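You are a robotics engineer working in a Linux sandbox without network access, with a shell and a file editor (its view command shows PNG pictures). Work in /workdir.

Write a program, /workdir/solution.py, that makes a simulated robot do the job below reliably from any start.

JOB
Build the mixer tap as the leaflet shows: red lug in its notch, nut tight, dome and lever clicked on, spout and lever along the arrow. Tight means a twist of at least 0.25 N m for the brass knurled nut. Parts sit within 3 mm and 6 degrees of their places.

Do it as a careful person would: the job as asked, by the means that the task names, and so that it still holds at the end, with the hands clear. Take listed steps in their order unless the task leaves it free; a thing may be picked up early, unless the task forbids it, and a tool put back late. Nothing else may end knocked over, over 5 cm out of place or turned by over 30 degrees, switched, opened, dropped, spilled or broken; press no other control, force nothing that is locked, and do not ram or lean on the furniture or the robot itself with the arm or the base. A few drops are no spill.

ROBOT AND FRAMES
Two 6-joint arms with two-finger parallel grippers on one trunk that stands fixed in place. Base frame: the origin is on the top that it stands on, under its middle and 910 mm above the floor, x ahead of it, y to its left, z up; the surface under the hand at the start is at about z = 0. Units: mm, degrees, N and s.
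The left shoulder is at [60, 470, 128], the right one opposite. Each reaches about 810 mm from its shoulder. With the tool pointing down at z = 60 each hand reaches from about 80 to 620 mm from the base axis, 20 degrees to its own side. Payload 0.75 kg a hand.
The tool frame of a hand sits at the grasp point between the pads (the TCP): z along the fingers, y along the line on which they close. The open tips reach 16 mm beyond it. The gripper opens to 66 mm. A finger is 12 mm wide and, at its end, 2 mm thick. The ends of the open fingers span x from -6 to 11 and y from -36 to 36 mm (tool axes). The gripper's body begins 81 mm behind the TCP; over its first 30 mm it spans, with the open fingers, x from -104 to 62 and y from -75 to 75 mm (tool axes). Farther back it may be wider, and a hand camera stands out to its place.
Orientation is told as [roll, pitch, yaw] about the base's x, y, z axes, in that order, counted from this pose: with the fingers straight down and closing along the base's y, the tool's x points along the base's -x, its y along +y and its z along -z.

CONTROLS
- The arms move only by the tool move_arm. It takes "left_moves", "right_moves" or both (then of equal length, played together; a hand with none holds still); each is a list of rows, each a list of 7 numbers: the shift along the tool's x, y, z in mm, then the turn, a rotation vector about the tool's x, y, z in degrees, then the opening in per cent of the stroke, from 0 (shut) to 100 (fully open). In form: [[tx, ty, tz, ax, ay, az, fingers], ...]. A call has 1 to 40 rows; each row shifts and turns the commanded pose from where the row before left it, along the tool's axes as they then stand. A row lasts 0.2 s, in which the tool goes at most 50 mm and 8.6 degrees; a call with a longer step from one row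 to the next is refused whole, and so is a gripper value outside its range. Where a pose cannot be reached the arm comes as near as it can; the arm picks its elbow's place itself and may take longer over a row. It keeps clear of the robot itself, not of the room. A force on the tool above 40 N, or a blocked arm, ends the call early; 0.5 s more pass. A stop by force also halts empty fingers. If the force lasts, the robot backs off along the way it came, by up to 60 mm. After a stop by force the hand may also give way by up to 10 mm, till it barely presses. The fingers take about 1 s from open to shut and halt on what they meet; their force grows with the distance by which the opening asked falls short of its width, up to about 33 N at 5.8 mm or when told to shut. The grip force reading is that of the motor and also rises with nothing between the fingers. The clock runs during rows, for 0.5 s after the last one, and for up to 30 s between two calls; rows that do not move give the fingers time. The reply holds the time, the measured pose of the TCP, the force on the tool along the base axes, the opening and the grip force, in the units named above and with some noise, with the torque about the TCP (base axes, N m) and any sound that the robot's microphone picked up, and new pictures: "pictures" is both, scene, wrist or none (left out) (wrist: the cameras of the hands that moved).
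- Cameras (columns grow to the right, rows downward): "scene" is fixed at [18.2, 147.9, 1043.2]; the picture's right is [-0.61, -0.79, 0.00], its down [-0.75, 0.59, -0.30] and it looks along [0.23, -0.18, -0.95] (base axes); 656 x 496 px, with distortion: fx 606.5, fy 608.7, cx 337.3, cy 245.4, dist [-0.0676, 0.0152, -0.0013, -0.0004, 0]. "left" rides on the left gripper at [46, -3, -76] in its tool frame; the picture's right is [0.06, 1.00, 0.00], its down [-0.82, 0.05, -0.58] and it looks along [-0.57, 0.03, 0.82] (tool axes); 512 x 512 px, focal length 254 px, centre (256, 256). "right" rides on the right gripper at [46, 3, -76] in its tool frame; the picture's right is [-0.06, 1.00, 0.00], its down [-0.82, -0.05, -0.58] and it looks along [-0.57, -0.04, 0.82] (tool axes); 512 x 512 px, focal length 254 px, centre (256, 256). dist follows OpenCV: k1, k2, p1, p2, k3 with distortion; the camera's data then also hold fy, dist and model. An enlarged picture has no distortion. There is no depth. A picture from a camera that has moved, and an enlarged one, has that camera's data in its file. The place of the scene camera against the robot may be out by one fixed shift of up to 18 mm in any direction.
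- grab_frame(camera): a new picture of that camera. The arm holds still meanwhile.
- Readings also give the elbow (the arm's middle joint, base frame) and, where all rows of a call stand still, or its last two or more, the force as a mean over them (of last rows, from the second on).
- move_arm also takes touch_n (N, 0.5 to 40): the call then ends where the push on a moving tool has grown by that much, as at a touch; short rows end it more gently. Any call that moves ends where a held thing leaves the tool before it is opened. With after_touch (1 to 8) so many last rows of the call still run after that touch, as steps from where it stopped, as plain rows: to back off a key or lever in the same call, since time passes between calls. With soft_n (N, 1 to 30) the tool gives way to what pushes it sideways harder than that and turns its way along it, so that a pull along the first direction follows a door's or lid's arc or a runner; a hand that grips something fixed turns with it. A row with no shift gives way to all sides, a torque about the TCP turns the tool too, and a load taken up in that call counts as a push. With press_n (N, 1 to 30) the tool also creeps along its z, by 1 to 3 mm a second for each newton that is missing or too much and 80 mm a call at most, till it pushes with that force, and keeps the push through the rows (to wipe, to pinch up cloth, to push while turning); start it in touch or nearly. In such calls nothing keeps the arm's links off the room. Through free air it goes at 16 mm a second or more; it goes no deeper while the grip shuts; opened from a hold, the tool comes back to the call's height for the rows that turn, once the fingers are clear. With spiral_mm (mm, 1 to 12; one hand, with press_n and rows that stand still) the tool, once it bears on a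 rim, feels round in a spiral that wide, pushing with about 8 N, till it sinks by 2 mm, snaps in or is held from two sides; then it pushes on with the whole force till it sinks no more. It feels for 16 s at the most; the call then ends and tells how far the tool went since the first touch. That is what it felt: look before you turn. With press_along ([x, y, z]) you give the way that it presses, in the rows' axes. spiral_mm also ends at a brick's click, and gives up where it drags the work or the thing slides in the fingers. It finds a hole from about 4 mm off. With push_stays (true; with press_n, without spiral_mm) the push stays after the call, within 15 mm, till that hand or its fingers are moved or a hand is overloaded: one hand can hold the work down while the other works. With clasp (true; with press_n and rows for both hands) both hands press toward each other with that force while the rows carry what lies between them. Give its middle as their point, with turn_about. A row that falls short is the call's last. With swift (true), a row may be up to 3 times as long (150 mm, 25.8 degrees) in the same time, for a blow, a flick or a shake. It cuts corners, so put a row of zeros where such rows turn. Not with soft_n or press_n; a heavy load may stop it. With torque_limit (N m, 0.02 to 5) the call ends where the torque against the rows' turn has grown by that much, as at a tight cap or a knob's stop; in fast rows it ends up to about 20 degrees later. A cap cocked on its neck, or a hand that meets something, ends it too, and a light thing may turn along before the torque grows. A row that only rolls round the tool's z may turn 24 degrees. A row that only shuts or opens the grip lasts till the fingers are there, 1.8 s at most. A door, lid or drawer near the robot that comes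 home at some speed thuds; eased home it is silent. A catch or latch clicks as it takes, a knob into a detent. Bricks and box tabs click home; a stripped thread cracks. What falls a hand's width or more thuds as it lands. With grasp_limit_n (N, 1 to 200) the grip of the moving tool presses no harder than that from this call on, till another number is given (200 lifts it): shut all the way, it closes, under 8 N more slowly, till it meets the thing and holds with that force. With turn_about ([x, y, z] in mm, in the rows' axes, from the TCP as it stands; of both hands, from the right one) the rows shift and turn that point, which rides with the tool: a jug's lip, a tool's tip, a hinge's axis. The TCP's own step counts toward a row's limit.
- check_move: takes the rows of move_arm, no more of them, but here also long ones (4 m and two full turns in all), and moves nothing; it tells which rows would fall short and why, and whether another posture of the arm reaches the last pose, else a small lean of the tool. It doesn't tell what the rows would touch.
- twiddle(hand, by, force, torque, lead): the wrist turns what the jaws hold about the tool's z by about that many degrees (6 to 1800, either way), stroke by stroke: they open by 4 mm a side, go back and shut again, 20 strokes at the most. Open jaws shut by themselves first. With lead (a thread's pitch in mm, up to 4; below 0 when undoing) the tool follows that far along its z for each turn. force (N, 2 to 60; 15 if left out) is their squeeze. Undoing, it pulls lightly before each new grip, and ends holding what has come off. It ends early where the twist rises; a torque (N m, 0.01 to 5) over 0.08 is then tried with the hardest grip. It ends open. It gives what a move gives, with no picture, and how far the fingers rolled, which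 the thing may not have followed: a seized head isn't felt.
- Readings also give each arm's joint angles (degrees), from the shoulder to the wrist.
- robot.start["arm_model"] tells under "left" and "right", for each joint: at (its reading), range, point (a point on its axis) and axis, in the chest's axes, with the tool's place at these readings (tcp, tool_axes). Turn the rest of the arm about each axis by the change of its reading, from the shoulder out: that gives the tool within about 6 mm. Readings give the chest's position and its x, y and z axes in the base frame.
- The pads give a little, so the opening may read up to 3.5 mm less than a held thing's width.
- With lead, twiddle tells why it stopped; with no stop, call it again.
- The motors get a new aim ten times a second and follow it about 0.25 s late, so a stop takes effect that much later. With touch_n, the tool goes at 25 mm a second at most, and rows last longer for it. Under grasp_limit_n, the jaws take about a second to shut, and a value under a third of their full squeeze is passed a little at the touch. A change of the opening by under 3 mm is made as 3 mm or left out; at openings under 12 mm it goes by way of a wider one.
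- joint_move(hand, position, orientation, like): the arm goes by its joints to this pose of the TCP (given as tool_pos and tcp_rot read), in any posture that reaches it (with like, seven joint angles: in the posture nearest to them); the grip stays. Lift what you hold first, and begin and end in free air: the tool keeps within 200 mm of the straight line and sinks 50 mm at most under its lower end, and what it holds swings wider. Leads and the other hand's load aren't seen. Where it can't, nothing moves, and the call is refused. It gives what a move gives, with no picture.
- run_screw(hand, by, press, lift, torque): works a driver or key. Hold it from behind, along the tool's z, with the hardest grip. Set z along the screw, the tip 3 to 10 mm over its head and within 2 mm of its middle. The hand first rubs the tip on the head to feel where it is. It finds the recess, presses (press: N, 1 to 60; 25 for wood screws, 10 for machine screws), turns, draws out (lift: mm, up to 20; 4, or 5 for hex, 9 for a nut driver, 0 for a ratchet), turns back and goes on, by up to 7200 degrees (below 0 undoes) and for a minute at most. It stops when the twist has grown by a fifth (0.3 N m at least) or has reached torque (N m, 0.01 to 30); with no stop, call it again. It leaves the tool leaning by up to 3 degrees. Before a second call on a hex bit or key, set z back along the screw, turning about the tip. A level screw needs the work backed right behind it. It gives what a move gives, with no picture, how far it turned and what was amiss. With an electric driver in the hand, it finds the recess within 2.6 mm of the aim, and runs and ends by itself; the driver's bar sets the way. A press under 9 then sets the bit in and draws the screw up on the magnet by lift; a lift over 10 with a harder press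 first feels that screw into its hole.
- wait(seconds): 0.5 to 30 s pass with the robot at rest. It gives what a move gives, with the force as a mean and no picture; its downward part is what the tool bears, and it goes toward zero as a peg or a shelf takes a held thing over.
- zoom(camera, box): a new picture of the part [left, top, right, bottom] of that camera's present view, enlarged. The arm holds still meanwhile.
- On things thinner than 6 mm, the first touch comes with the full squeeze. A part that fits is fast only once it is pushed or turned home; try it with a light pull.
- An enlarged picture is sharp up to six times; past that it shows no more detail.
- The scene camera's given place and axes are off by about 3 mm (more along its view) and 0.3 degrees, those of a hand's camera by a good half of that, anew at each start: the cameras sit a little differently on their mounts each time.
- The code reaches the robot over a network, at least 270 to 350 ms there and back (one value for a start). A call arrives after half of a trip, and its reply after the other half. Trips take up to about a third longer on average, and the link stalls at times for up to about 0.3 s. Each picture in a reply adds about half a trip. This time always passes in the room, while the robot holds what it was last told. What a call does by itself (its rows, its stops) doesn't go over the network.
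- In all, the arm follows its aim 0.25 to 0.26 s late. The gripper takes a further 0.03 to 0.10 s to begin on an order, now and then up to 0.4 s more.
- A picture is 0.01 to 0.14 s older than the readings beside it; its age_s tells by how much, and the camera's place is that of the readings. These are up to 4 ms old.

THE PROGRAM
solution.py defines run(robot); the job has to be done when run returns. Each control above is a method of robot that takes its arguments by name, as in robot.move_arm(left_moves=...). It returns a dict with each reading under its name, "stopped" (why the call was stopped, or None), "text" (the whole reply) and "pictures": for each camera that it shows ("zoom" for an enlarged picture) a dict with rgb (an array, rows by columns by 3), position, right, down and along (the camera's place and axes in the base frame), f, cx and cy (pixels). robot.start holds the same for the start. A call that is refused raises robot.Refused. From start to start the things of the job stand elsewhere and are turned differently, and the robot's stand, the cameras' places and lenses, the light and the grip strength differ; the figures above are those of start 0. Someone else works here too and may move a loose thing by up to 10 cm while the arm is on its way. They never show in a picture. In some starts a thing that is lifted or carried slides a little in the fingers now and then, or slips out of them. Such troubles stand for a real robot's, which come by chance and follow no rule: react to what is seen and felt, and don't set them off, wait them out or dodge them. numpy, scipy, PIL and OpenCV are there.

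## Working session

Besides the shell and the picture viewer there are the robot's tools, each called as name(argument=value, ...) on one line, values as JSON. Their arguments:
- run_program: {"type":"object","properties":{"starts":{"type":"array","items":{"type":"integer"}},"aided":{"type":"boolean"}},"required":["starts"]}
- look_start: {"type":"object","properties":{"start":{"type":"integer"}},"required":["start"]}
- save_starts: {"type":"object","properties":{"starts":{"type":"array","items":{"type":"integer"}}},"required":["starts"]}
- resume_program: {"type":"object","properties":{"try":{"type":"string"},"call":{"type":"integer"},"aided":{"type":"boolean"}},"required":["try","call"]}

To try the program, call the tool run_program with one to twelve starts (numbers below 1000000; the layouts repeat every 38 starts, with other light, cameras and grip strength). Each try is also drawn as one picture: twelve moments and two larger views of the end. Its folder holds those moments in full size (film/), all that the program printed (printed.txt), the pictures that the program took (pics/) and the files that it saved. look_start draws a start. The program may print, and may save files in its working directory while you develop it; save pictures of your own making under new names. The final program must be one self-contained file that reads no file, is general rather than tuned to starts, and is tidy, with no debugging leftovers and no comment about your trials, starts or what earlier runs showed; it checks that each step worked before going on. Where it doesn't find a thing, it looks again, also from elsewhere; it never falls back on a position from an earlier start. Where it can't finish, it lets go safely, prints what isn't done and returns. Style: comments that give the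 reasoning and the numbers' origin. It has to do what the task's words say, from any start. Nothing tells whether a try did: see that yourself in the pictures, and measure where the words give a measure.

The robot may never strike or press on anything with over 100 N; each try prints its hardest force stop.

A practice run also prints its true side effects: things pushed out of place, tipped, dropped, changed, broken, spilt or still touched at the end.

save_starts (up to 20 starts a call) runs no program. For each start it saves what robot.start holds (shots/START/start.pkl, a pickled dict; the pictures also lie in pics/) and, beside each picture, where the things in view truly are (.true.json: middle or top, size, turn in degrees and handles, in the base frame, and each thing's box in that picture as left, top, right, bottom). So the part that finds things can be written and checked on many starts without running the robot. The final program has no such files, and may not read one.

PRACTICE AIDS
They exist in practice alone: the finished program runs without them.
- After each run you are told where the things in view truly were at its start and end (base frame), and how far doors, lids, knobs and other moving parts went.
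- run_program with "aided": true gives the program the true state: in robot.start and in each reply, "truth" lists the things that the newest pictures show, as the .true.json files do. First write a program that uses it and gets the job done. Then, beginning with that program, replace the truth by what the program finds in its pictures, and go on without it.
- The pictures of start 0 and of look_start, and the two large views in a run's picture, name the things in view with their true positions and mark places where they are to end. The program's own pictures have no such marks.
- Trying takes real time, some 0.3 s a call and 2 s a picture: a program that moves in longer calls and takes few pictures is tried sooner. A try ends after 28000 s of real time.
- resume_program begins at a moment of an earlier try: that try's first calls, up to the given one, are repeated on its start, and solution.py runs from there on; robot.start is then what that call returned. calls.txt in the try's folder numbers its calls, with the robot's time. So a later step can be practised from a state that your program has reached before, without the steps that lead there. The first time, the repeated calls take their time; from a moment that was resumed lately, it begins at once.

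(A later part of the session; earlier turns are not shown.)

```bash
cd /workdir && cat src/e_parts.py src/f_calib.py src/g_room.py src/h_grasp.py
```

```text
# ---------------------------------------------------------------------------------------------
# The parts, as measured in enlarged pictures from several sides. Each has its origin in the
# middle of its underside and its z along the tap's axis; arrow, spout and blade point along x.
# ---------------------------------------------------------------------------------------------
def dot(x, y, z, radius):
    return Wire([(x, y, z) + radius * heading(a) for a in range(0, 361, 45)], 2.0, face=Z)


ARROW = [(x, y - 45.4, 0) for x, y in ((115.5, -3.8), (145, -3.8), (145, -13.7), (165.5, 0),
                                       (145, 13.7), (145, 3.8), (115.5, 3.8), (115.5, -3.8))]
TUBE = shift(26, 0, 28.3) @ turn(Y, 90 - 24.9)  # the spout's tube runs along this z
NOZZLE = 185.3  # from the ring's axis
SHEET = turn(Y, 28)  # the leaflet leans back
SHAPES = {
    # The block's origin is on its top, under the brass body; the notch looks along -y.
    "block": [Box((-60, -80, -36.5), (180, 80, 0)), Wire(ARROW, 1.5, face=Z),
              Lathe([(29, 0, .5), (29, 7.2, .7), (27.5, 8.6, .5), (22, 8.61, .5)]),
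              Lathe([(22, 8.6, 0), (22, 16.6, .8), (22, 52.8, .8), (22, 64, .3), (21, 65, .5),
                     (21, 92.2, .7), (20.2, 93, .3)],
                    [(0, 8.6, 0), (0, 64.2, 0), (19, 64.21, .5), (19, 93, 1)])],
    "spout": [Lathe([(27.2, 0, 1), (27.2, 54, 1)], [(22.7, 0, 1.2), (22.7, 54, 1.2)], outline=.7),
              Lathe([(9.7, 0, 0), (9.7, 162, 0)], at=TUBE, outline=.7),
              Lathe([(11.4, 69.5, .8), (11.4, 77.2, .4), (12.7, 79.2, .4), (12.7, 112.7, .8),
                     (9.6, 115.7, .8)], at=shift(NOZZLE), outline=.7)],
    # Barrel with its blue foot, collar, square stem, red lug and the red stripe over it.
    "cartridge": [Lathe([(17.6, 0, .7), (17.6, 12, 1.5), (17.6, 39, .3), (16.6, 40, .3)]),
                  Lathe([(12.1, 40, .6), (12.1, 47.2, .3), (11.3, 48, .3)]),
                  Box((-4.5, -4.5, 48), (4.5, 4.5, 65.2), 1.2),
                  Box((-3.5, -21, 21.5), (3.5, -17, 27.8), 1.5),
                  Box((-2, -17.9, 27.8), (2, -12, 40.3), 1.5)],
    "nut": [Lathe([(24.2, 0, 1), (24.35, 27.4, .6), (23.75, 28, 1)],
                  [(21.9, 0, 1), (21.9, 24.5, 0), (13.45, 24.51, .6), (13.45, 27.5, .7),
                   (13.95, 28, 1)], outline=.7)],
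    "dome": [Lathe([(27.6, 0, .7), (27.5, 44, 0), (27.3, 46.2, 0), (23.5, 52.6, 0), (16.01, 54.5, 0)],
                   [(25.3, 0, 1), (25.3, 41.5, 0), (16, 49.5, .6), (16, 54.5, 1.5)], outline=.7)],
    "lever": [Lathe([(22.5, 0, .7), (22.5, 20.9, 1), (19.5, 24, .6)], outline=.4),
              Box((0, -9, -5.2), (76.4, 9, 0), at=shift(22, 0, 22.2) @ turn(Y, -12.1)),
              dot(8, 5, 24, 2.35), dot(8, -5, 24, 2.35)],
    # Things to keep clear of: the leaflet with its printed grid, and the post of the spout's rest.
    "leaflet": [Box((0, -210, 0), (3, 210, 300), at=SHEET)]
    + [Wire(carry(SHEET, [(0, y, 8), (0, y, 272)])) for y in range(-200, 201, 100)]
    + [Wire(carry(SHEET, [(0, -200, z), (0, 200, z)])) for z in (8, 140, 272)],
    "post": [Box((-15, -15, 0), (15, 15, 70))],
}
SKINS = {name: skin_of(shapes) for name, shapes in SHAPES.items()}
BLOCK_TOP = 66.0


# ---------------------------------------------------------------------------------------------
# Calibration
# ---------------------------------------------------------------------------------------------
def doubt(mm, degrees, about=np.eye(4)):
    """Covariance of a shape's shift and turn, from deviations in and about the axes of a frame
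    that is given in the shape's own."""
    both = np.zeros((6, 6))
    both[:3, :3] = both[3:, 3:] = about[:3, :3]
    both[:3, 3:] = np.radians(np.cross(about[:3, 3], about[:3, :3].T).T)
    return both @ np.diag(np.r_[np.ones(3) * mm, np.ones(3) * degrees] ** 2) @ both.T


def seat_camera(hand, views):
    """The camera sits up to 3 mm off its nominal place; the open fingers in its pictures tell where."""
    bare = [copy.copy(view) for view in views]
    for view in bare:
        view.pose, view.free = hand.nominal, np.ones_like(view.free)
    fit = fit_shape(finger_edges(STROKE), bare, np.eye(4), doubt((1.6, 1.2, 1.8), 0.15), reach=4.5)
    log(hand.name, 'seat', untwist(fit.pose), round(fit.score, 2))  #DBG
    hand.mount = inv(fit.pose) @ hand.nominal


def zero_joints(hands, sightings, block):
    """Find the joints' zero errors and the block's pose from sightings: pairs of a view and the
    block's fit in it. Gives that pose and each sighting's miss, in standard deviations."""
    # The errors are large at the wrist only; the block may tip by 3 degrees over the board's edge.
    spread = np.r_[[50, 50, 4, 2.5, 2.5, 20], np.tile([0.7, 0.5, 0.5, 3, 3, 3], 2)]
    seen = [(view, inv(view.pose) @ fit.pose,
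             np.linalg.inv(np.linalg.cholesky(fit.cov + doubt((0.4, 0.4, 0.5), (0.25, 0.25, 0.15)))))
            for view, fit in sightings]

    def misses(p):
        back, zeros = inv(block @ twist(p[:6])), dict(zip(hands, p[6:].reshape(2, 6)))
        return np.concatenate([p / spread] + [
            whiten @ untwist(back @ view.hand.links.tool(view.q + zeros[view.hand]) @ view.hand.mount @ pose)
            for view, pose, whiten in seen])

    p = least_squares(misses, np.zeros(len(spread)), loss="soft_l1", f_scale=2.0).x
    for hand, zero in zip(hands, p[6:].reshape(2, 6)):
        hand.zero = zero
    return block @ twist(p[:6]), np.sqrt((misses(p)[len(p):].reshape(-1, 6) ** 2).mean(1))


def aimed(hand, target, distance, azimuth, slant, row=120):
    """Tool pose from which the camera sees the target in this row of its picture. The line of
    sight is slant degrees off straight down; the fingers lie toward the azimuth."""
    sight = turn(Z, azimuth) @ turn(Y, -slant)
    camera = sight @ turn(Y, -np.degrees(np.arctan((256 - row) / 254))) @ frame_zx((0, 0, 0), -Z, Y)
    camera[:3, 3] = target + distance * sight[:3, 2]
    return camera @ inv(hand.mount)


# ---------------------------------------------------------------------------------------------
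# Keeping clear: the hand and arm as balls, the room as solids
# ---------------------------------------------------------------------------------------------
# Rows of x, y, z, radius in the tool's axes; a finger's y counts from its pad.
FINGER = np.array([(x, y, z, r) for xs, y, z, r in (
    ((-1, 4, 8), 1.5, 14.5, 1.5), ((-3, 3, 8), 3, 7, 3), ((-3, 7), 5, -3, 5), ((-6, 7), 8, -16, 8),
    ((-10, 7), 14, -33, 12), ((-14, 6), 20, -55, 16)) for x in xs])
GRIPPER = np.array([(x, y, -99, 20) for x in (-25, 8, 42) for y in (-57, -20, 20, 57)]
                   + [(46, 0, -80, 16), (-55, 0, -103, 22), (-84, 0, -105, 26), (-90, 0, -130, 26)]
                   + [(0, 0, z, 45) for z in (-135, -170, -200)])
# The trunk with its foot, and the arms' bases, as wide as the robot itself keeps its arms off them.
FIXTURES = [Lathe([(54, 0, 0), (54, 55, 0)]), Lathe([(25, 0, 0), (25, 900, 0)])] + [
    Lathe([(radius, 0, 0), (radius, top, 0)], at=shift(60, y))
    for y in (470, -470) for radius, top in ((110, 70), (75, 170))]
BOARD_TOP = 9.0


def arm_balls(hand, q, gap):
    elbow, wrist, tool = hand.links.joints(q)
    finger = FINGER + [0, gap / 2, 0, 0]
    balls = np.vstack([finger, finger * [1, -1, 1, 1], GRIPPER])
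    balls[:, :3] = carry(tool, balls[:, :3])
    return np.vstack([balls, np.column_stack([np.linspace(elbow, wrist, 6), np.full(6, 42)])])


def load_balls(name, pose):
    return np.column_stack([carry(pose, SKINS[name]), np.zeros(len(SKINS[name]))])


class Room:
    """Where things are, as far as is known, and how freely an arm moves among them."""

    def __init__(self, hands):
        self.hands = hands
        self.poses = {}

    def solids(self, but=()):
        return FIXTURES + [shape for name, pose in self.poses.items() if name not in but
                           for shape in placed(SHAPES[name], pose) if not isinstance(shape, Wire)]

    def gauge(self, hand, skip=(), floor=BOARD_TOP, at_tap=False):
        """A function that gives the clearance of each ball from all but the skipped things, and
        with at_tap, but for what stands on the tap's axis. Only one arm works at a time; the other
        one is parked."""
        other = self.hands[hand is self.hands[0]]
        beside = arm_balls(other, other.park, STROKE)[2 * len(FINGER) - 2:]
        shapes = self.solids([*skip, hand.load])
        if at_tap:
            shapes = [shape for shape in shapes if np.linalg.norm(
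                carry(inv(self.poses["block"]), skin_of([shape]))[:, :2], axis=1).max() > 40]
        solids = [(shape, inv(shape.at)) for shape in shapes]

        def clearance(balls):
            points = balls[..., :3]
            apart = (cdist(points.reshape(-1, 3), beside[:, :3]) - beside[:, 3]).min(1) - 15
            return np.min([points[..., 2] - floor, apart.reshape(points.shape[:-1])] + [
                shape.distance(carry(back, points)) for shape, back in solids], 0) - balls[..., 3]

        return clearance

    def route(self, hand, goal):
        """Joint angles of a way to the posture. Where the even swing is not clear by 25 mm (less
        near its ends, if they are tighter), it leads over postures with the arm raised."""
        clearance = self.gauge(hand)

        def free(path):
            balls = [arm_balls(hand, q, max(hand.gap, hand.opening)) for q in path]
            if hand.load:
                balls = [np.vstack([own, load_balls(hand.load, hand.links.tool(q) @ hand.hold)])
                         for own, q in zip(balls, path)]
            room = clearance(np.array(balls))
            return (room - np.minimum(np.minimum(room[0], room[-1]) - 2, 25)).min()

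        def raised(q, by):
            return np.clip(q + [0, -by, 0, 0, by * np.cos(np.radians(q[3])) / 2, 0],
                           hand.links.limits[0] + 5, hand.links.limits[1] - 5)

        best = -np.inf, None
        for first, last in sorted(itertools.product((0, 6, 14, 25, 40), repeat=2), key=sum):
            stops = [hand.joints, raised(hand.joints, first), raised(goal, last), goal]
            path = stops[:1]
            for stop in stops[1:]:
                if np.abs(stop - path[-1]).max() > 0.01:
                    path += swing(hand.links, path[-1], stop)
            best = max(best, (free(path), path[1:]), key=lambda found: found[0])
            if best[0] >= 0:
                break
        return best[1] if best[0] > -14 else None


def strain(links, q):
    """Cost of a posture: endless near a joint's limit, near full stretch, or with the wrist so
    straight that its two rolls line up."""
    if q is None:
        return np.inf
    spare = np.array([links.margin(q) - 3, q[2] - links.crank - 14, q[4] - 18])
    if spare.min() < 0:
        return np.inf
    return np.maximum(1 - spare / [15, 22, 20], 0) ** 2 @ [2, 4, 2] + (q[3] / 90) ** 2 + (q[5] / 200) ** 2


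# ---------------------------------------------------------------------------------------------
# Choosing a grasp
# ---------------------------------------------------------------------------------------------
PADS = np.array([1.5, 0, 6])  # the middle of the pads, in the tool's axes: 10 mm behind the tips
# Width between the pads, and the height of their middle on the part: so high that the fingertips
# stay clear of the spout's tube, the body's rim and the dome.
GRIPS = {"spout": (54.4, 54), "cartridge": (35.2, 40), "nut": (48.7, 15), "dome": (55.2, 32),
         "lever": (45, 14)}
# The pads let a part swing about the line on which they close from about 0.15 N m on. The spout
# (3 N) is therefore held in line with its tube, or by the tube at its centre of gravity.
BALANCE = 60.0  # mm along the tube

Grasp = namedtuple("Grasp", "cost tool width opening")  # tool: its pose in the part's axes
Way = namedtuple("Way", "cost poses")  # poses of a part, from hovering to set down


def across(height, azimuth, lean):
    """Tool across a part's axis, leaning about the line on which the fingers close. With a lean
    below 0 the fingers point toward the azimuth, away from the camera."""
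    return shift(z=height) @ turn(Z, azimuth) @ turn(Y, lean) @ DOWN @ shift(*-PADS)


def grasps(name):
    """The grasps across a part's axis, the most upright ones first."""
    width, height = GRIPS[name]
    found = []
    for azimuth, lean in itertools.product(range(0, 360, 15), (
            0, -8, -16, -25, -35, -45, -55, -65, -78, -90, 10, 20, 32, 45, 55, 65, 78, 90)):
        off_x = abs(wrap(2 * azimuth)) / 2  # at 90 the fingers close along the part's x
        if {"spout": off_x == 90 and abs(lean) < 40, "lever": off_x <= 45}.get(name, True):
            found.append(Grasp((lean / 22) ** 2, across(height, azimuth, lean), width,
                               min(STROKE, width + 22)))
    return sorted(found, key=lambda grasp: grasp.cost)


def tube_grasps():
    """The spout from its side, where the pads' width takes the ring's push. The camera faces the
    ring, and sees it the better the more the fingers point toward it."""
    found = []
    for roll, lean in itertools.product((50, 60, 70, 80, 90, 105), (-30, -20, -10, 0, 12)):
        for side in (1, -1):
            tool = (TUBE @ shift(z=BALANCE) @ turn(Z, side * roll) @ frame_zx((0, 0, 0), X, Z)
                    @ turn(Y, lean) @ shift(*-PADS) @ shift(z=-2))
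            found.append(Grasp(2 + ((lean + 25) / 20) ** 2 + ((roll - 70) / 25) ** 2, tool, 19.4, 34))
    return found


def swivel_grasps():
    """The spout from above, by its tube; the farther out, the finer it can be set."""
    return [Grasp((lean / 22) ** 2 + (150 - out) / 60, shift(*carry(TUBE, out * Z)) @ across(0, azimuth, lean), 19.4, 42)
            for out in (140, 110, 80, 50) for lean in (0, -12, -25, 15) for azimuth in (0, 180)]


class Reach:
    """Costs of tool poses for one hand, by posture and by how tight the room is there."""

    def __init__(self, room, hand, skip=(), floor=BOARD_TOP, at_tap=False, margin=0.0):
        self.hand, self.clearance, self.margin = hand, room.gauge(hand, skip, floor, at_tap), margin
        self.known = {}

    def cost(self, poses, gap=STROKE):
        """The highest cost among poses that follow one another; endless if a joint has to jump."""
        worst, last = 0.0, None
        for pose in poses:
            key = (gap, *np.round(pose[:3].ravel() + 1e-4, 2))
                self.known[key] = self._cost(pose, gap)
            cost, q = self.known[key]
            if cost == np.inf or last is not None and np.abs(q - last).max() > 50:
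                return np.inf
            worst, last = max(worst, cost), q
        return worst

    def _cost(self, pose, gap):
        q = self.hand.links.solve(pose)
        cost = strain(self.hand.links, q)
        if any(np.linalg.norm(untwist(inv(barred) @ pose) * [1, 1, 1, 2, 2, 1]) < 30 for barred in self.hand.barred):
            cost = np.inf
        if cost < np.inf:
            room = self.clearance(arm_balls(self.hand, q, gap)) - self.margin
            fingers, rest = room[:2 * len(FINGER)].min(), room[2 * len(FINGER):].min()
            cost += np.inf if fingers < 1 or rest < 4 else (
                3 * max(1 - fingers / 8, 0) ** 2 + 4 * max(1 - rest / 30, 0) ** 2)
        return cost, q


def floor_under(name, pose):
    """Height of the board or the top under the place where the part is taken."""
    points = carry(pose, SKINS[name])
    place = carry(pose @ TUBE, BALANCE * Z) if name == "spout" else carry(pose, GRIPS[name][1] * Z)
    return np.clip(points[np.linalg.norm((points - place)[:, :2], axis=1) < 45, 2].min(), -4, BOARD_TOP)


def choose_grasp(room, name, ways, at_tap):
    """The cheapest (hand, grasp, way) with which the part can be taken where it is and brought
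    along one of the ways, or None."""
    pose, best = room.poses[name], (np.inf, None)
    floor = floor_under(name, pose)
    options = grasps(name) + (tube_grasps() if name == "spout" else [])
    on_tap = np.hypot(*(inv(room.poses["block"]) @ pose)[:2, 3]) < 25
    for hand in room.hands:
        here, there = Reach(room, hand, [name], floor, on_tap), Reach(room, hand, [name], floor, at_tap)
        for grasp in options:
            tool = pose @ grasp.tool
            if grasp.cost < best[0] and tool[2, 2] < -0.4:
                cost = grasp.cost + here.cost([tool @ shift(z=-45), tool, shift(z=30) @ tool], grasp.opening)
                for way in ways:
                    if cost + way.cost < best[0]:
                        total = cost + way.cost + there.cost(at @ grasp.tool for at in way.poses)
                        best = min(best, (total, (hand, grasp, way)), key=lambda found: found[0])
    log('choose', name, best[0], best[1] and (best[1][0].name, best[1][1].width, 'lean', angle_between(best[1][1].tool[:3, 2], -Z).round(), 'way', round(best[1][2].cost, 1)))  #DBG
    return best[1]


def choose_stroke(room, name, options, low, degrees):
    """The (hand, grasp, arc) with which a part on the tap is best taken, brought down to the pose
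    low and turned there toward so many degrees; or None. A unit of cost weighs as 12 degrees."""
    best = -np.inf, None
    for hand in room.hands:
        reach = Reach(room, hand, [name], at_tap=True)
        for grasp in options:
            tool = room.poses[name] @ grasp.tool
            cost = reach.cost([tool @ shift(z=-45), tool, low @ grasp.tool], grasp.opening)
            arc = 0.0
            while cost < np.inf:
                if abs(arc) >= min(abs(degrees), 15):
                    merit = abs(arc) + 60 * (arc == degrees) - 12 * (grasp.cost + cost)
                    best = max(best, (merit, (hand, grasp, arc)), key=lambda found: found[0])
                if arc == degrees:
                    break
                before, arc = arc, arc + np.clip(degrees - arc, -15, 15)
                arc = degrees if abs(arc - degrees) < 1e-6 else arc
                cost = max(cost, reach.cost((low @ turn(Z, a) @ grasp.tool for a in (before, arc)), grasp.opening))
    log('stroke', name, round(degrees), best[0], best[1] and (best[1][0].name, 'lean', angle_between(best[1][1].tool[:3, 2], -Z).round(), 'arc', round(best[1][2])))  #DBG
    return best[1]
```

```bash
cd /workdir && cat src/i_search.py src/j_bench.py dev/hooks.py
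```

```text
# ---------------------------------------------------------------------------------------------
# Searching the top: all pictures are laid onto level planes, where a thing's edges coincide
# at their true height while shadows and things at other heights blur
# ---------------------------------------------------------------------------------------------
CELL, LEVEL = 2.5, 6.0
UPRIGHT, OVER, SIDE, FLANK = np.eye(4), turn(X, 180), turn(X, 90), turn(X, -90)
# How each thing may lie, and the steps in which its heading is tried (some 4 mm at its far end).
STANCES = {
    "block": [(UPRIGHT, 3)], "leaflet": [(UPRIGHT, 2)], "post": [(UPRIGHT, 10)],
    "spout": [(UPRIGHT, 4), (SIDE @ turn(Z, -4), 4), (FLANK @ turn(Z, 4), 4)],
    "cartridge": [(UPRIGHT, 360), (SIDE, 12)],
    "nut": [(UPRIGHT, 360), (OVER, 360), (SIDE, 15)],
    "dome": [(UPRIGHT, 360), (OVER, 360), (SIDE, 12)],
    "lever": [(UPRIGHT, 8), (OVER @ turn(Y, 12), 8), (SIDE, 8), (FLANK, 8)],
}


def middle_of(name, pose):
    return carry(pose, (SKINS[name].min(0) + SKINS[name].max(0)) / 2)


def resting(name, stance, floor):
    """The thing in this stance on a level floor, its middle over the origin."""
    x, y, _ = middle_of(name, stance)
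    return shift(-x, -y, floor - carry(stance, SKINS[name])[:, 2].min()) @ stance


class Ground:
    """The edges of many views over a patch of the top, between two corners."""

    def __init__(self, views, low, high):
        self.views, self.low = views, np.array(low, float)
        axes = [np.arange(a, b, CELL) for a, b in zip(low, high)]
        self.cells = np.stack(np.meshgrid(*axes, [0.0], indexing="ij"), -1)[:, :, 0]
        self.logs = [cv2.GaussianBlur(np.log(view.rgb.astype(np.float32) + 25), (0, 0), 0.7)
                     for view in views]
        self.levels = {}

    def level(self, k):
        """Evidence of an edge in each of 8 directions, at the k-th height. Directions are
        averaged as doubled angles, in which those that disagree cancel. Steep views count most."""
        if k not in self.levels:
            points = self.cells + k * LEVEL * Z
            total, cover = 0, 0.3
            for view, image in zip(self.views, self.logs):
                pixels = view.project(points)
                weight = cv2.erode(view.shows(pixels).astype(np.uint8), np.ones((5, 5))) * np.maximum(
                    unit(view.pose[:3, 3] - points)[..., 2], 0).astype(np.float32) ** 4
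                flat = sample(image, pixels)
                gx, gy = (cv2.Sobel(flat, -1, j, 1 - j, scale=0.25) for j in (0, 1))
                xx, yy, xy = (cv2.transform(g, np.full((1, 3), 1 / 3)) for g in (gx * gx, gy * gy, gx * gy))
                total = total + weight * (xx - yy + 2j * xy) / (xx + yy + 0.12 ** 2)
                cover = cover + weight
            self.levels[k] = [np.pad(np.real(total / cover * np.exp(-1j * np.pi * d / 4)).astype(np.float32), 110)
                              for d in range(8)]
        return self.levels[k]

    def match(self, name, pose, headings):
        """For each cell the best score of the thing's edges, as seen from above, and its heading.
        The edges are grouped by direction and by end, and the groups' roots are averaged: one
        strong line is then worth little unless the rest shows as well."""
        points, tangents, weights, _ = seen_edges(placed(SHAPES[name], pose), 2000 * Z, 3.0)
        normals = bearing(tangents.T) + 90
        kinds = np.round(normals / 45) % 4 + 4 * (points[:, np.ptp(points[:, :2], axis=0).argmax()] > 0)
        groups = [np.cumsum(weights * (kinds == kind) * (np.abs(tangents[:, 2]) < 0.7)) for kind in range(8)]
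        groups = [np.searchsorted(sums, (np.arange(12) + 0.5) * sums[-1] / 12) for sums in groups if sums[-1] > 3]
        rows, columns = self.cells.shape[:2]
        best, best_heading = np.full((2, rows, columns), -1, np.float32)
        for angle in headings:
            spots = np.round(carry(turn(Z, angle), points) / [CELL, CELL, LEVEL]).astype(int) + [110, 110, 0]
            directions = np.round((normals + angle) / 22.5).astype(int) % 8
            score = 0
            for group in groups:
                part = sum(self.level(k)[d][i:i + rows, j:j + columns]
                           for (i, j, k), d in zip(spots[group], directions[group]))
                score = score + np.sqrt(np.clip(part / 12, 0, 0.5))
            best_heading[score > best] = angle
            best = np.maximum(best, score)
        return (best / len(groups)) ** 2, best_heading

    def peaks(self, name, floors, solids, count):
        """Likely poses: the best few of each stance, floor and half turn that are clear of the
        solids. The half turns are kept apart because a long thing looks much alike either way."""
        for (stance, step), floor in itertools.product(STANCES[name], floors):
            pose = resting(name, stance, floor)
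            clear = clear_of(solids, self.cells + middle_of(name, pose)) > 8
            for first in range(-90, 270, max(step, 180)):
                score, angles = self.match(name, pose, range(first, first + 180, step))
                score *= clear & (score >= cv2.dilate(score, np.ones((13, 13))))
                for at in zip(*np.unravel_index(np.argsort(-score, None)[:count], score.shape)):
                    if score[at] > 0.05:
                        yield frame(self.cells[at]) @ turn(Z, angles[at]) @ pose

    def candidates(self, name, floors, solids, count=3):
        """The likely poses, each fitted to the seven pictures that show it best; best fit first."""
        fits = []
        for pose in self.peaks(name, floors, solids, count):
            middle = middle_of(name, pose)
            views = best_views(self.views, middle, 7)
            fit = fit_shape(SHAPES[name], views, pose, doubt(5, (12, 12, 8), inv(pose) @ frame(middle)),
                            reach=9, step=3, others=solids, slack=1.1)
            if clear_of(solids, carry(fit.pose, SKINS[name])).min() > -9:
                fits.append(fit)
        return sorted(fits, key=lambda fit: -fit.merit)


def best_views(views, point, count):
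    """Those that show the point from nearest and steepest."""
    views = [view for view in views if view.shows(view.project(point))]
    return sorted(views, key=lambda view: ((view.pose[:3, 3] - point) ** 2).sum()
                  / max(view.pose[2, 3] - point[2], 1))[:count]


def tint(views, points, solids, channel):
    """For each row of points, how strongly red (channel 0) or blue (2) the visible ones look."""
    total, count = 0, 1.0
    for view in views:
        pixels = view.project(points)
        shown = view.shows(pixels) & ~hidden_by(solids, points.reshape(-1, 3), view.pose[:3, 3]).reshape(
            points.shape[:-1])
        colour = np.log(sample(view.rgb, pixels) + 25.0)
        # Red over green, or blue over green, in the logarithm: wood has 0.2 and -0.3.
        total = total + (shown * np.clip((colour[..., channel] - colour[..., 1] - 0.3 + 0.1 * channel) / 0.3, 0, 1)).sum(-1)
        count = count + shown.sum(-1)
    return total / count


def lug_turned(views, pose, solids):
    """The cartridge's pose turned about its axis to where its lug and stripe look reddest, and
    how red that is."""
    marks = [(0, -21.2, 24.5), (0, -19.5, 28), (0, -18.2, 31), (0, -18.2, 36), (0, -16, 40.6), (0, -14, 40.6)]
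    turns = [pose @ turn(Z, a) for a in range(0, 360, 3)]
    solids = solids + placed(SHAPES["cartridge"][:3], pose)
    red = tint(views, np.array([carry(turned, marks) for turned in turns]), solids, 0)
    red = sum(np.roll(red, k) for k in range(-2, 3)) / 5
    return turns[np.argmax(red)], red.max()


def recognise(name, views, poses, solids):
    """The best fit in close views, from these poses. Each is also tried overturned, and tipped
    as over the board's edge."""
    shapes = SHAPES[name][:2] if name == "cartridge" else SHAPES[name]
    own = frame(middle_of(name, np.eye(4)))
    tips = [np.eye(4)] + [turn(heading(a), 22) for a in range(0, 360, 60) if name != "spout"]
    fits = []
    for pose, flip, tip in itertools.product(poses, (UPRIGHT, OVER), tips):
        middle = frame(middle_of(name, pose))
        start = middle @ tip @ inv(middle) @ pose @ own @ flip @ inv(own)
        fits.append(fit_shape(shapes, views, start, doubt(6, 9, own), reach=11, step=3,
                              others=solids, guesses=40, slack=0.4))
    best = max(fits, key=lambda fit: fit.merit)
    log('  recognise', name, [(round(float(f.score), 2), int(tilt(f.pose))) for f in sorted(fits, key=lambda f: -f.score)[:9]])  #DBG
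    pose = best.pose
    if name == "cartridge":
        pose, red = lug_turned(views, pose, solids)
        log('  red', red)  #DBG
        if red < 0.15:  # the lug lies underneath
            lowest = bearing(-pose[2, :2])
            return Fit(pose @ turn(Z, lowest + 90), best.score, best.seen, weakest=best.weakest)
    return fit_shape(SHAPES[name], views, pose, doubt(2, 4, own), reach=3, others=solids, slack=0.4)
# ---------------------------------------------------------------------------------------------
# Getting about, and looking
# ---------------------------------------------------------------------------------------------
# Places on the left half of the top that a survey looks down on; each picture spans some
# 700 by 350 mm. The right hand takes their mirror images.
SURVEY = ((200, 390), (350, 300), (180, 190), (330, 90), (230, 0))
WIDER_SURVEY = ((250, 600), (450, 480), (450, 220), (270, 260), (60, 250), (380, 0), (120, 60))
FOUND = 0.28  # right fits find 35 to 75 per cent of the edges, wrong ones under 25


class Bench:
    """Moves the hands through the room, and keeps what is known of it up to date."""

    def __init__(self, robot):
        self.robot = robot
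        self.hands = [Hand(robot, "left"), Hand(robot, "right")]
        self.room = Room(self.hands)
        self.poses = self.room.poses
        self.seated = {}  # the parts on the tap, and their poses in the block's axes

    def travel(self, hand, q):
        path = None if q is None else self.room.route(hand, q)
        if path is None:
            raise Trouble(f"the {hand.name} arm finds no clear way")
        if path:
            hand.follow(path)

    def parked(self, hand):
        return np.abs(hand.joints - hand.park).max() < 10

    def park(self, hand):
        if not self.parked(hand):
            self.travel(hand, hand.park)

    def go(self, hand, pose):
        self.park(self.hands[hand is self.hands[0]])
        self.travel(hand, None if pose is None else hand.links.solve(pose))

    def viewpoint(self, hand, points, distance, azimuth, slant, solids=(), taken=None):
        """Cost and pose of the best view near the wished one. The solids should not hide the
        points, and the line of sight should be 35 degrees from that of a pose already taken."""
        reach = Reach(self.room, hand, margin=20)
        target = (points.min(0) + points.max(0)) / 2
        best = np.inf, None
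        for wish, turned, slanted, farther in sorted(
                ((turned / 40) ** 2 + ((slanted - slant) / 15) ** 2 + farther / 40, turned, slanted, farther)
                for turned in range(-160, 181, 20) for slanted in range(0, 57, 8) for farther in (0, 50, 110)):
            if wish > min(best[0], 30):
                break
            pose = aimed(hand, target, distance + farther, azimuth + turned, slanted)
            cost = wish + reach.cost([pose])
            if cost < best[0]:
                eye = carry(pose, hand.mount[:3, 3])
                cost += 12 * hidden_by(solids, points, eye).mean()
                if taken is not None:
                    cost += max(35 - angle_between(eye - target, carry(taken, hand.mount[:3, 3]) - target), 0) / 2
                best = min(best, (cost, pose), key=lambda found: found[0])
        return best

    def survey(self, hand, places):
        """Pictures from high above these places."""
        views = []
        for x, y in places:
            pose = self.viewpoint(hand, np.array([[x, y, 0.0]]), 390, -90 * hand.side, 0)[1]
            if pose is not None:
                self.go(hand, pose)
                views.append(hand.look())
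        return views

    def close_views(self, points, distance, but, slant=24):
        """Two enlarged pictures of the points, from either side of the arm that sees them best.
        but names the things that the points belong to."""
        def wishes(hand):
            outward, solids = bearing(points.mean(0) - hand.links.shoulder), self.room.solids(but)
            first = self.viewpoint(hand, points, distance, outward - 45, slant, solids)
            return first, self.viewpoint(hand, points, distance, outward + 45, slant, solids, first[1])

        # A hand that is at work already spares the swap of arms.
        hand, spots = min(((hand, wishes(hand)) for hand in self.hands), key=lambda option: sum(
            min(cost, 60) for cost, _ in option[1]) + 5 * self.parked(option[0]))
        views = []
        for _, pose in spots:
            if pose is not None:
                self.go(hand, pose)
                views.append(hand.look(points, 14))
        return views

    # -- the block ------------------------------------------------------------------------------
    def set_block(self, pose):
        self.poses["block"] = pose
        self.poses.update({name: pose @ seat for name, seat in self.seated.items()})

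    def tap(self, but=None):
        """The shapes of the block and of what is on it, in its axes."""
        return SHAPES["block"] + [shape for name, seat in self.seated.items() if name != but
                                  for shape in placed(SHAPES[name], seat)]

    def spot_block(self, views):
        """Finds the block in a survey. Each picture is fitted by itself, which allows for an
        arm whose errors are not yet known. Gives whether it is there."""
        best = FOUND, None
        for pose in Ground(views, (-20, -420), (560, 420)).peaks("block", [BLOCK_TOP - 36.5], FIXTURES, 3):
            fits = [fit_shape(self.tap(), [view], pose, doubt(8, 4, inv(pose) @ view.pose), reach=16,
                              step=4, guesses=60, slack=0.6) for view in best_views(views, pose[:3, 3], 3)]
            score = sum(fit.score * fit.seen for fit in fits) / (sum(fit.seen for fit in fits) + 300)
            best = max(best, (score, pose), key=lambda found: found[0])
        log('spot block', best[0], best[1] is not None and untwist(best[1]))  #DBG
        if best[1] is not None:
            self.set_block(best[1])
        return best[1] is not None

    def find_block(self, hand):
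        """Surveys until the block is found. Gives the pictures."""
        other = self.hands[hand is self.hands[0]]
        views = []
        for hand, places in itertools.product((hand, other), (SURVEY, WIDER_SURVEY)):
            fresh = self.survey(hand, [(x, y * hand.side) for x, y in places])
            views += fresh
            if self.spot_block(fresh):
                return views
        raise Trouble("the block is not to be seen")

    def sight_block(self, hand):
        """Pictures of the block from four sides, each with the block's fit in it."""
        block = self.poses["block"]
        target = carry(block, [(30, 0, 20)])
        outward = bearing(target[0] - hand.links.shoulder)
        views = []
        for aside, slant in ((-60, 24), (0, 28), (70, 24), (140, 0)):
            self.go(hand, self.viewpoint(hand, target, 290, outward + aside, slant)[1])
            views.append(hand.look())
        seat_camera(hand, views)
        sightings = []
        for view in views:
            view.pose = hand.links.tool(view.q + hand.zero) @ hand.mount
            cov = doubt(10, 4, inv(block) @ view.pose)
            fit = max((fit_shape(self.tap(), [view], start, cov, reach=reach, step=4, guesses=200)
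                       for start, reach in ((block, 45), (block, 20), *((f.pose, 15) for _, f in sightings[-1:]))),
                      key=lambda fit: fit.score)
            fit = fit_shape(self.tap(), [view], fit.pose, cov, reach=3)
            log(' block', fit.score, untwist(inv(block) @ fit.pose))  #DBG
            if fit.score > 0.2:
                sightings.append((view, fit))
        return views, sightings

    def calibrate(self):
        """Finds the block, and by it each arm's errors. Gives all the pictures taken meanwhile."""
        views = [hand.view(self.robot.start["pictures"][hand.name]) for hand in self.hands]
        for hand in self.hands:
            self.park(hand)
        sightings = []
        for hand in self.hands:
            own = []
            for _ in range(3):
                views += self.find_block(hand)
                more, own = self.sight_block(hand)
                views += more
                if len(own) >= 3:
                    break
            sightings += own
        block, misses = zero_joints(self.hands, sightings, self.poses["block"])
        block, misses = zero_joints(self.hands, [s for s, miss in zip(sightings, misses) if miss < 6], block)
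        log('calibrated', untwist(block), misses, self.hands[0].zero, self.hands[1].zero)  #DBG
        self.set_block(block)
        for view in views:
            view.pose = view.hand.links.tool(view.q + view.hand.zero) @ view.hand.mount
        dump(views, block)  #DBG
        return views

    # -- loose things ---------------------------------------------------------------------------
    def map_room(self, views):
        """Notes where all loose things are. The plainest come first, so that their edges are not
        taken for those of the others. What isn't found now is searched for when it is needed."""
        facing = [fit for fit in Ground(views, (300, -450), (800, 450)).candidates("leaflet", [5], FIXTURES, 5)
                  if fit.pose[0, 0] > 0]
        if facing:
            self.poses["leaflet"] = shift(*facing[0].pose[:2, 3]) @ turn(Z, yaw(facing[0].pose))
        for name in ("spout", "post", "nut", "dome", "cartridge", "lever"):
            if name == "post" and "spout" in self.poses and tilt(self.poses["spout"]) < 15:
                self.poses[name] = self.poses["spout"] @ shift(NOZZLE)  # it bears the nozzle
            else:
                self.confirm(name, views, (0, -540), (580, 540), (0, BOARD_TOP))

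    def confirm(self, name, views, low, high, floors):
        """Looks closely at the likeliest places between two corners until the part is recognised.
        Gives whether it was."""
        known = [shape for other in GRIPS if other != name and other in self.poses
                 for shape in placed(SHAPES[other], self.poses[other])]
        ground = Ground([view.without(known) for view in views], low, high)
        fits = ground.candidates(name, floors, self.room.solids([name, "post"]))
        for _ in range(4):
            if not fits:
                break
            place = middle_of(name, fits[0].pose)
            near = [np.linalg.norm(middle_of(name, fit.pose) - place) < 45 for fit in fits]
            if self.inspect(name, [fit.pose for fit in itertools.compress(fits, near)][:3]):
                return True
            fits = [fit for fit, done in zip(fits, near) if not done]
        return False

    def inspect(self, name, poses):
        """Looks closely where the part may lie, and notes its pose if it does. Gives whether."""
        self.poses[name] = poses[0]
        points = np.vstack([carry(pose, SKINS[name]) for pose in poses])
        views = self.close_views(points, 280 if name == "spout" else 215, [name])
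        fit = recognise(name, views, poses, self.room.solids([name, "post"]))
        log('inspect', name, fit.score, fit.weakest, round(fit.seen), 'mid', middle_of(name, fit.pose).round(), 'tilt', round(tilt(fit.pose)), 'yaw', round(yaw(fit.pose)))  #DBG
        [keep('insp ' + name, view, [(name, fit.pose)]) for view in views]  #DBG
        self.poses[name] = fit.pose
        if (fit.weakest if name == "lever" else fit.score) < FOUND or fit.seen < 100:
            del self.poses[name]
        return name in self.poses

    def search(self, name, near):
        """Finds a part that has been moved or has fallen: round a place first, then all over."""
        self.poses.pop(name, None)
        floors = (0, BOARD_TOP, BLOCK_TOP)
        if near is not None:
            hand = min(self.hands, key=lambda hand: np.linalg.norm(near - hand.links.shoulder))
            views = self.survey(hand, [(near + 100 * heading(a))[:2] for a in range(0, 360, 72)])
            if self.confirm(name, views, near[:2] - 230, near[:2] + 230, floors):
                return
        views = []
        for places in (SURVEY, WIDER_SURVEY):
            for hand in sorted(self.hands, key=self.parked):
                views += self.survey(hand, [(x, y * hand.side) for x, y in places])
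            if self.confirm(name, views, (-80, -700), (640, 700), floors):
                return
        raise Lost(f"the {name} is nowhere to be seen")
import pickle,os,time,traceback
np.set_printoptions(precision=2,suppress=True,linewidth=190)
LOG=open('log.txt','w')
def log(*a): print(*[round(float(x),2) if isinstance(x,(float,np.floating)) else x for x in a],file=LOG,flush=True)
NAMES={'tap body block':'block','tap cartridge':'cartridge','swivel spout':'spout','brass knurled nut':'nut','chrome dome cover':'dome','tap lever':'lever','tap leaflet':'leaflet','tap parts board':'board'}
def truth(r): return {NAMES.get(t['name'],t['name']):t for t in r.get('truth',[])}
def tab(view): return {'rgb':view.rgb,'f':view.f,'cx':view.centre[0],'cy':view.centre[1],'pose':view.pose,'free':np.packbits(view.free)}
PICS=open('pics.pkl','wb')
def keep(tag,v,items): pickle.dump((tag,tab(v),[(n,p) for n,p in items]),PICS);PICS.flush()
def extra(r): return [l for l in r['text'].split('\n') if l and not any(l.startswith(k) for k in('time_s','stops so','stopped in','left_','right_','chest','left joints','right joints'))]
def txt(h):
    r=h.reply
    return f"t={r['time_s']} gap={h.gap} F={h.force.round(1)} T={h.torque}"
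def heard(h):
    if h.reply['stopped'] or extra(h.reply): log('    !!',txt(h),h.reply['stopped'],extra(h.reply))
def guess(name,t):
    c=np.array(t['centre']);P=frame(c)@turn(Z,t['yaw'])
    if name=='block': return [frame((*c[:2],BLOCK_TOP))@turn(Z,t['yaw'])@shift(-60)]
    if name=='leaflet': return [frame((*c[:2],0))@turn(Z,t['yaw']+90)@shift(-96.5)]
    off={'cartridge':(0,1.5,-33),'nut':(0,0,-14),'dome':(0,0,-27),'lever':(-38,0,-19),'spout':(-86,0,-58)}[name]
    if t['tilt']>60: return [P@turn(X,a)@shift(*off) for a in(90,-90)]
    return [P@shift(*off)]
def dump(V,B):
    pickle.dump(([dict(tab(v),tag='survey',hand=v.hand.name,q=v.q,raw=v.pose) for v in V],B,{}),open('survey2.pkl','wb'))
```

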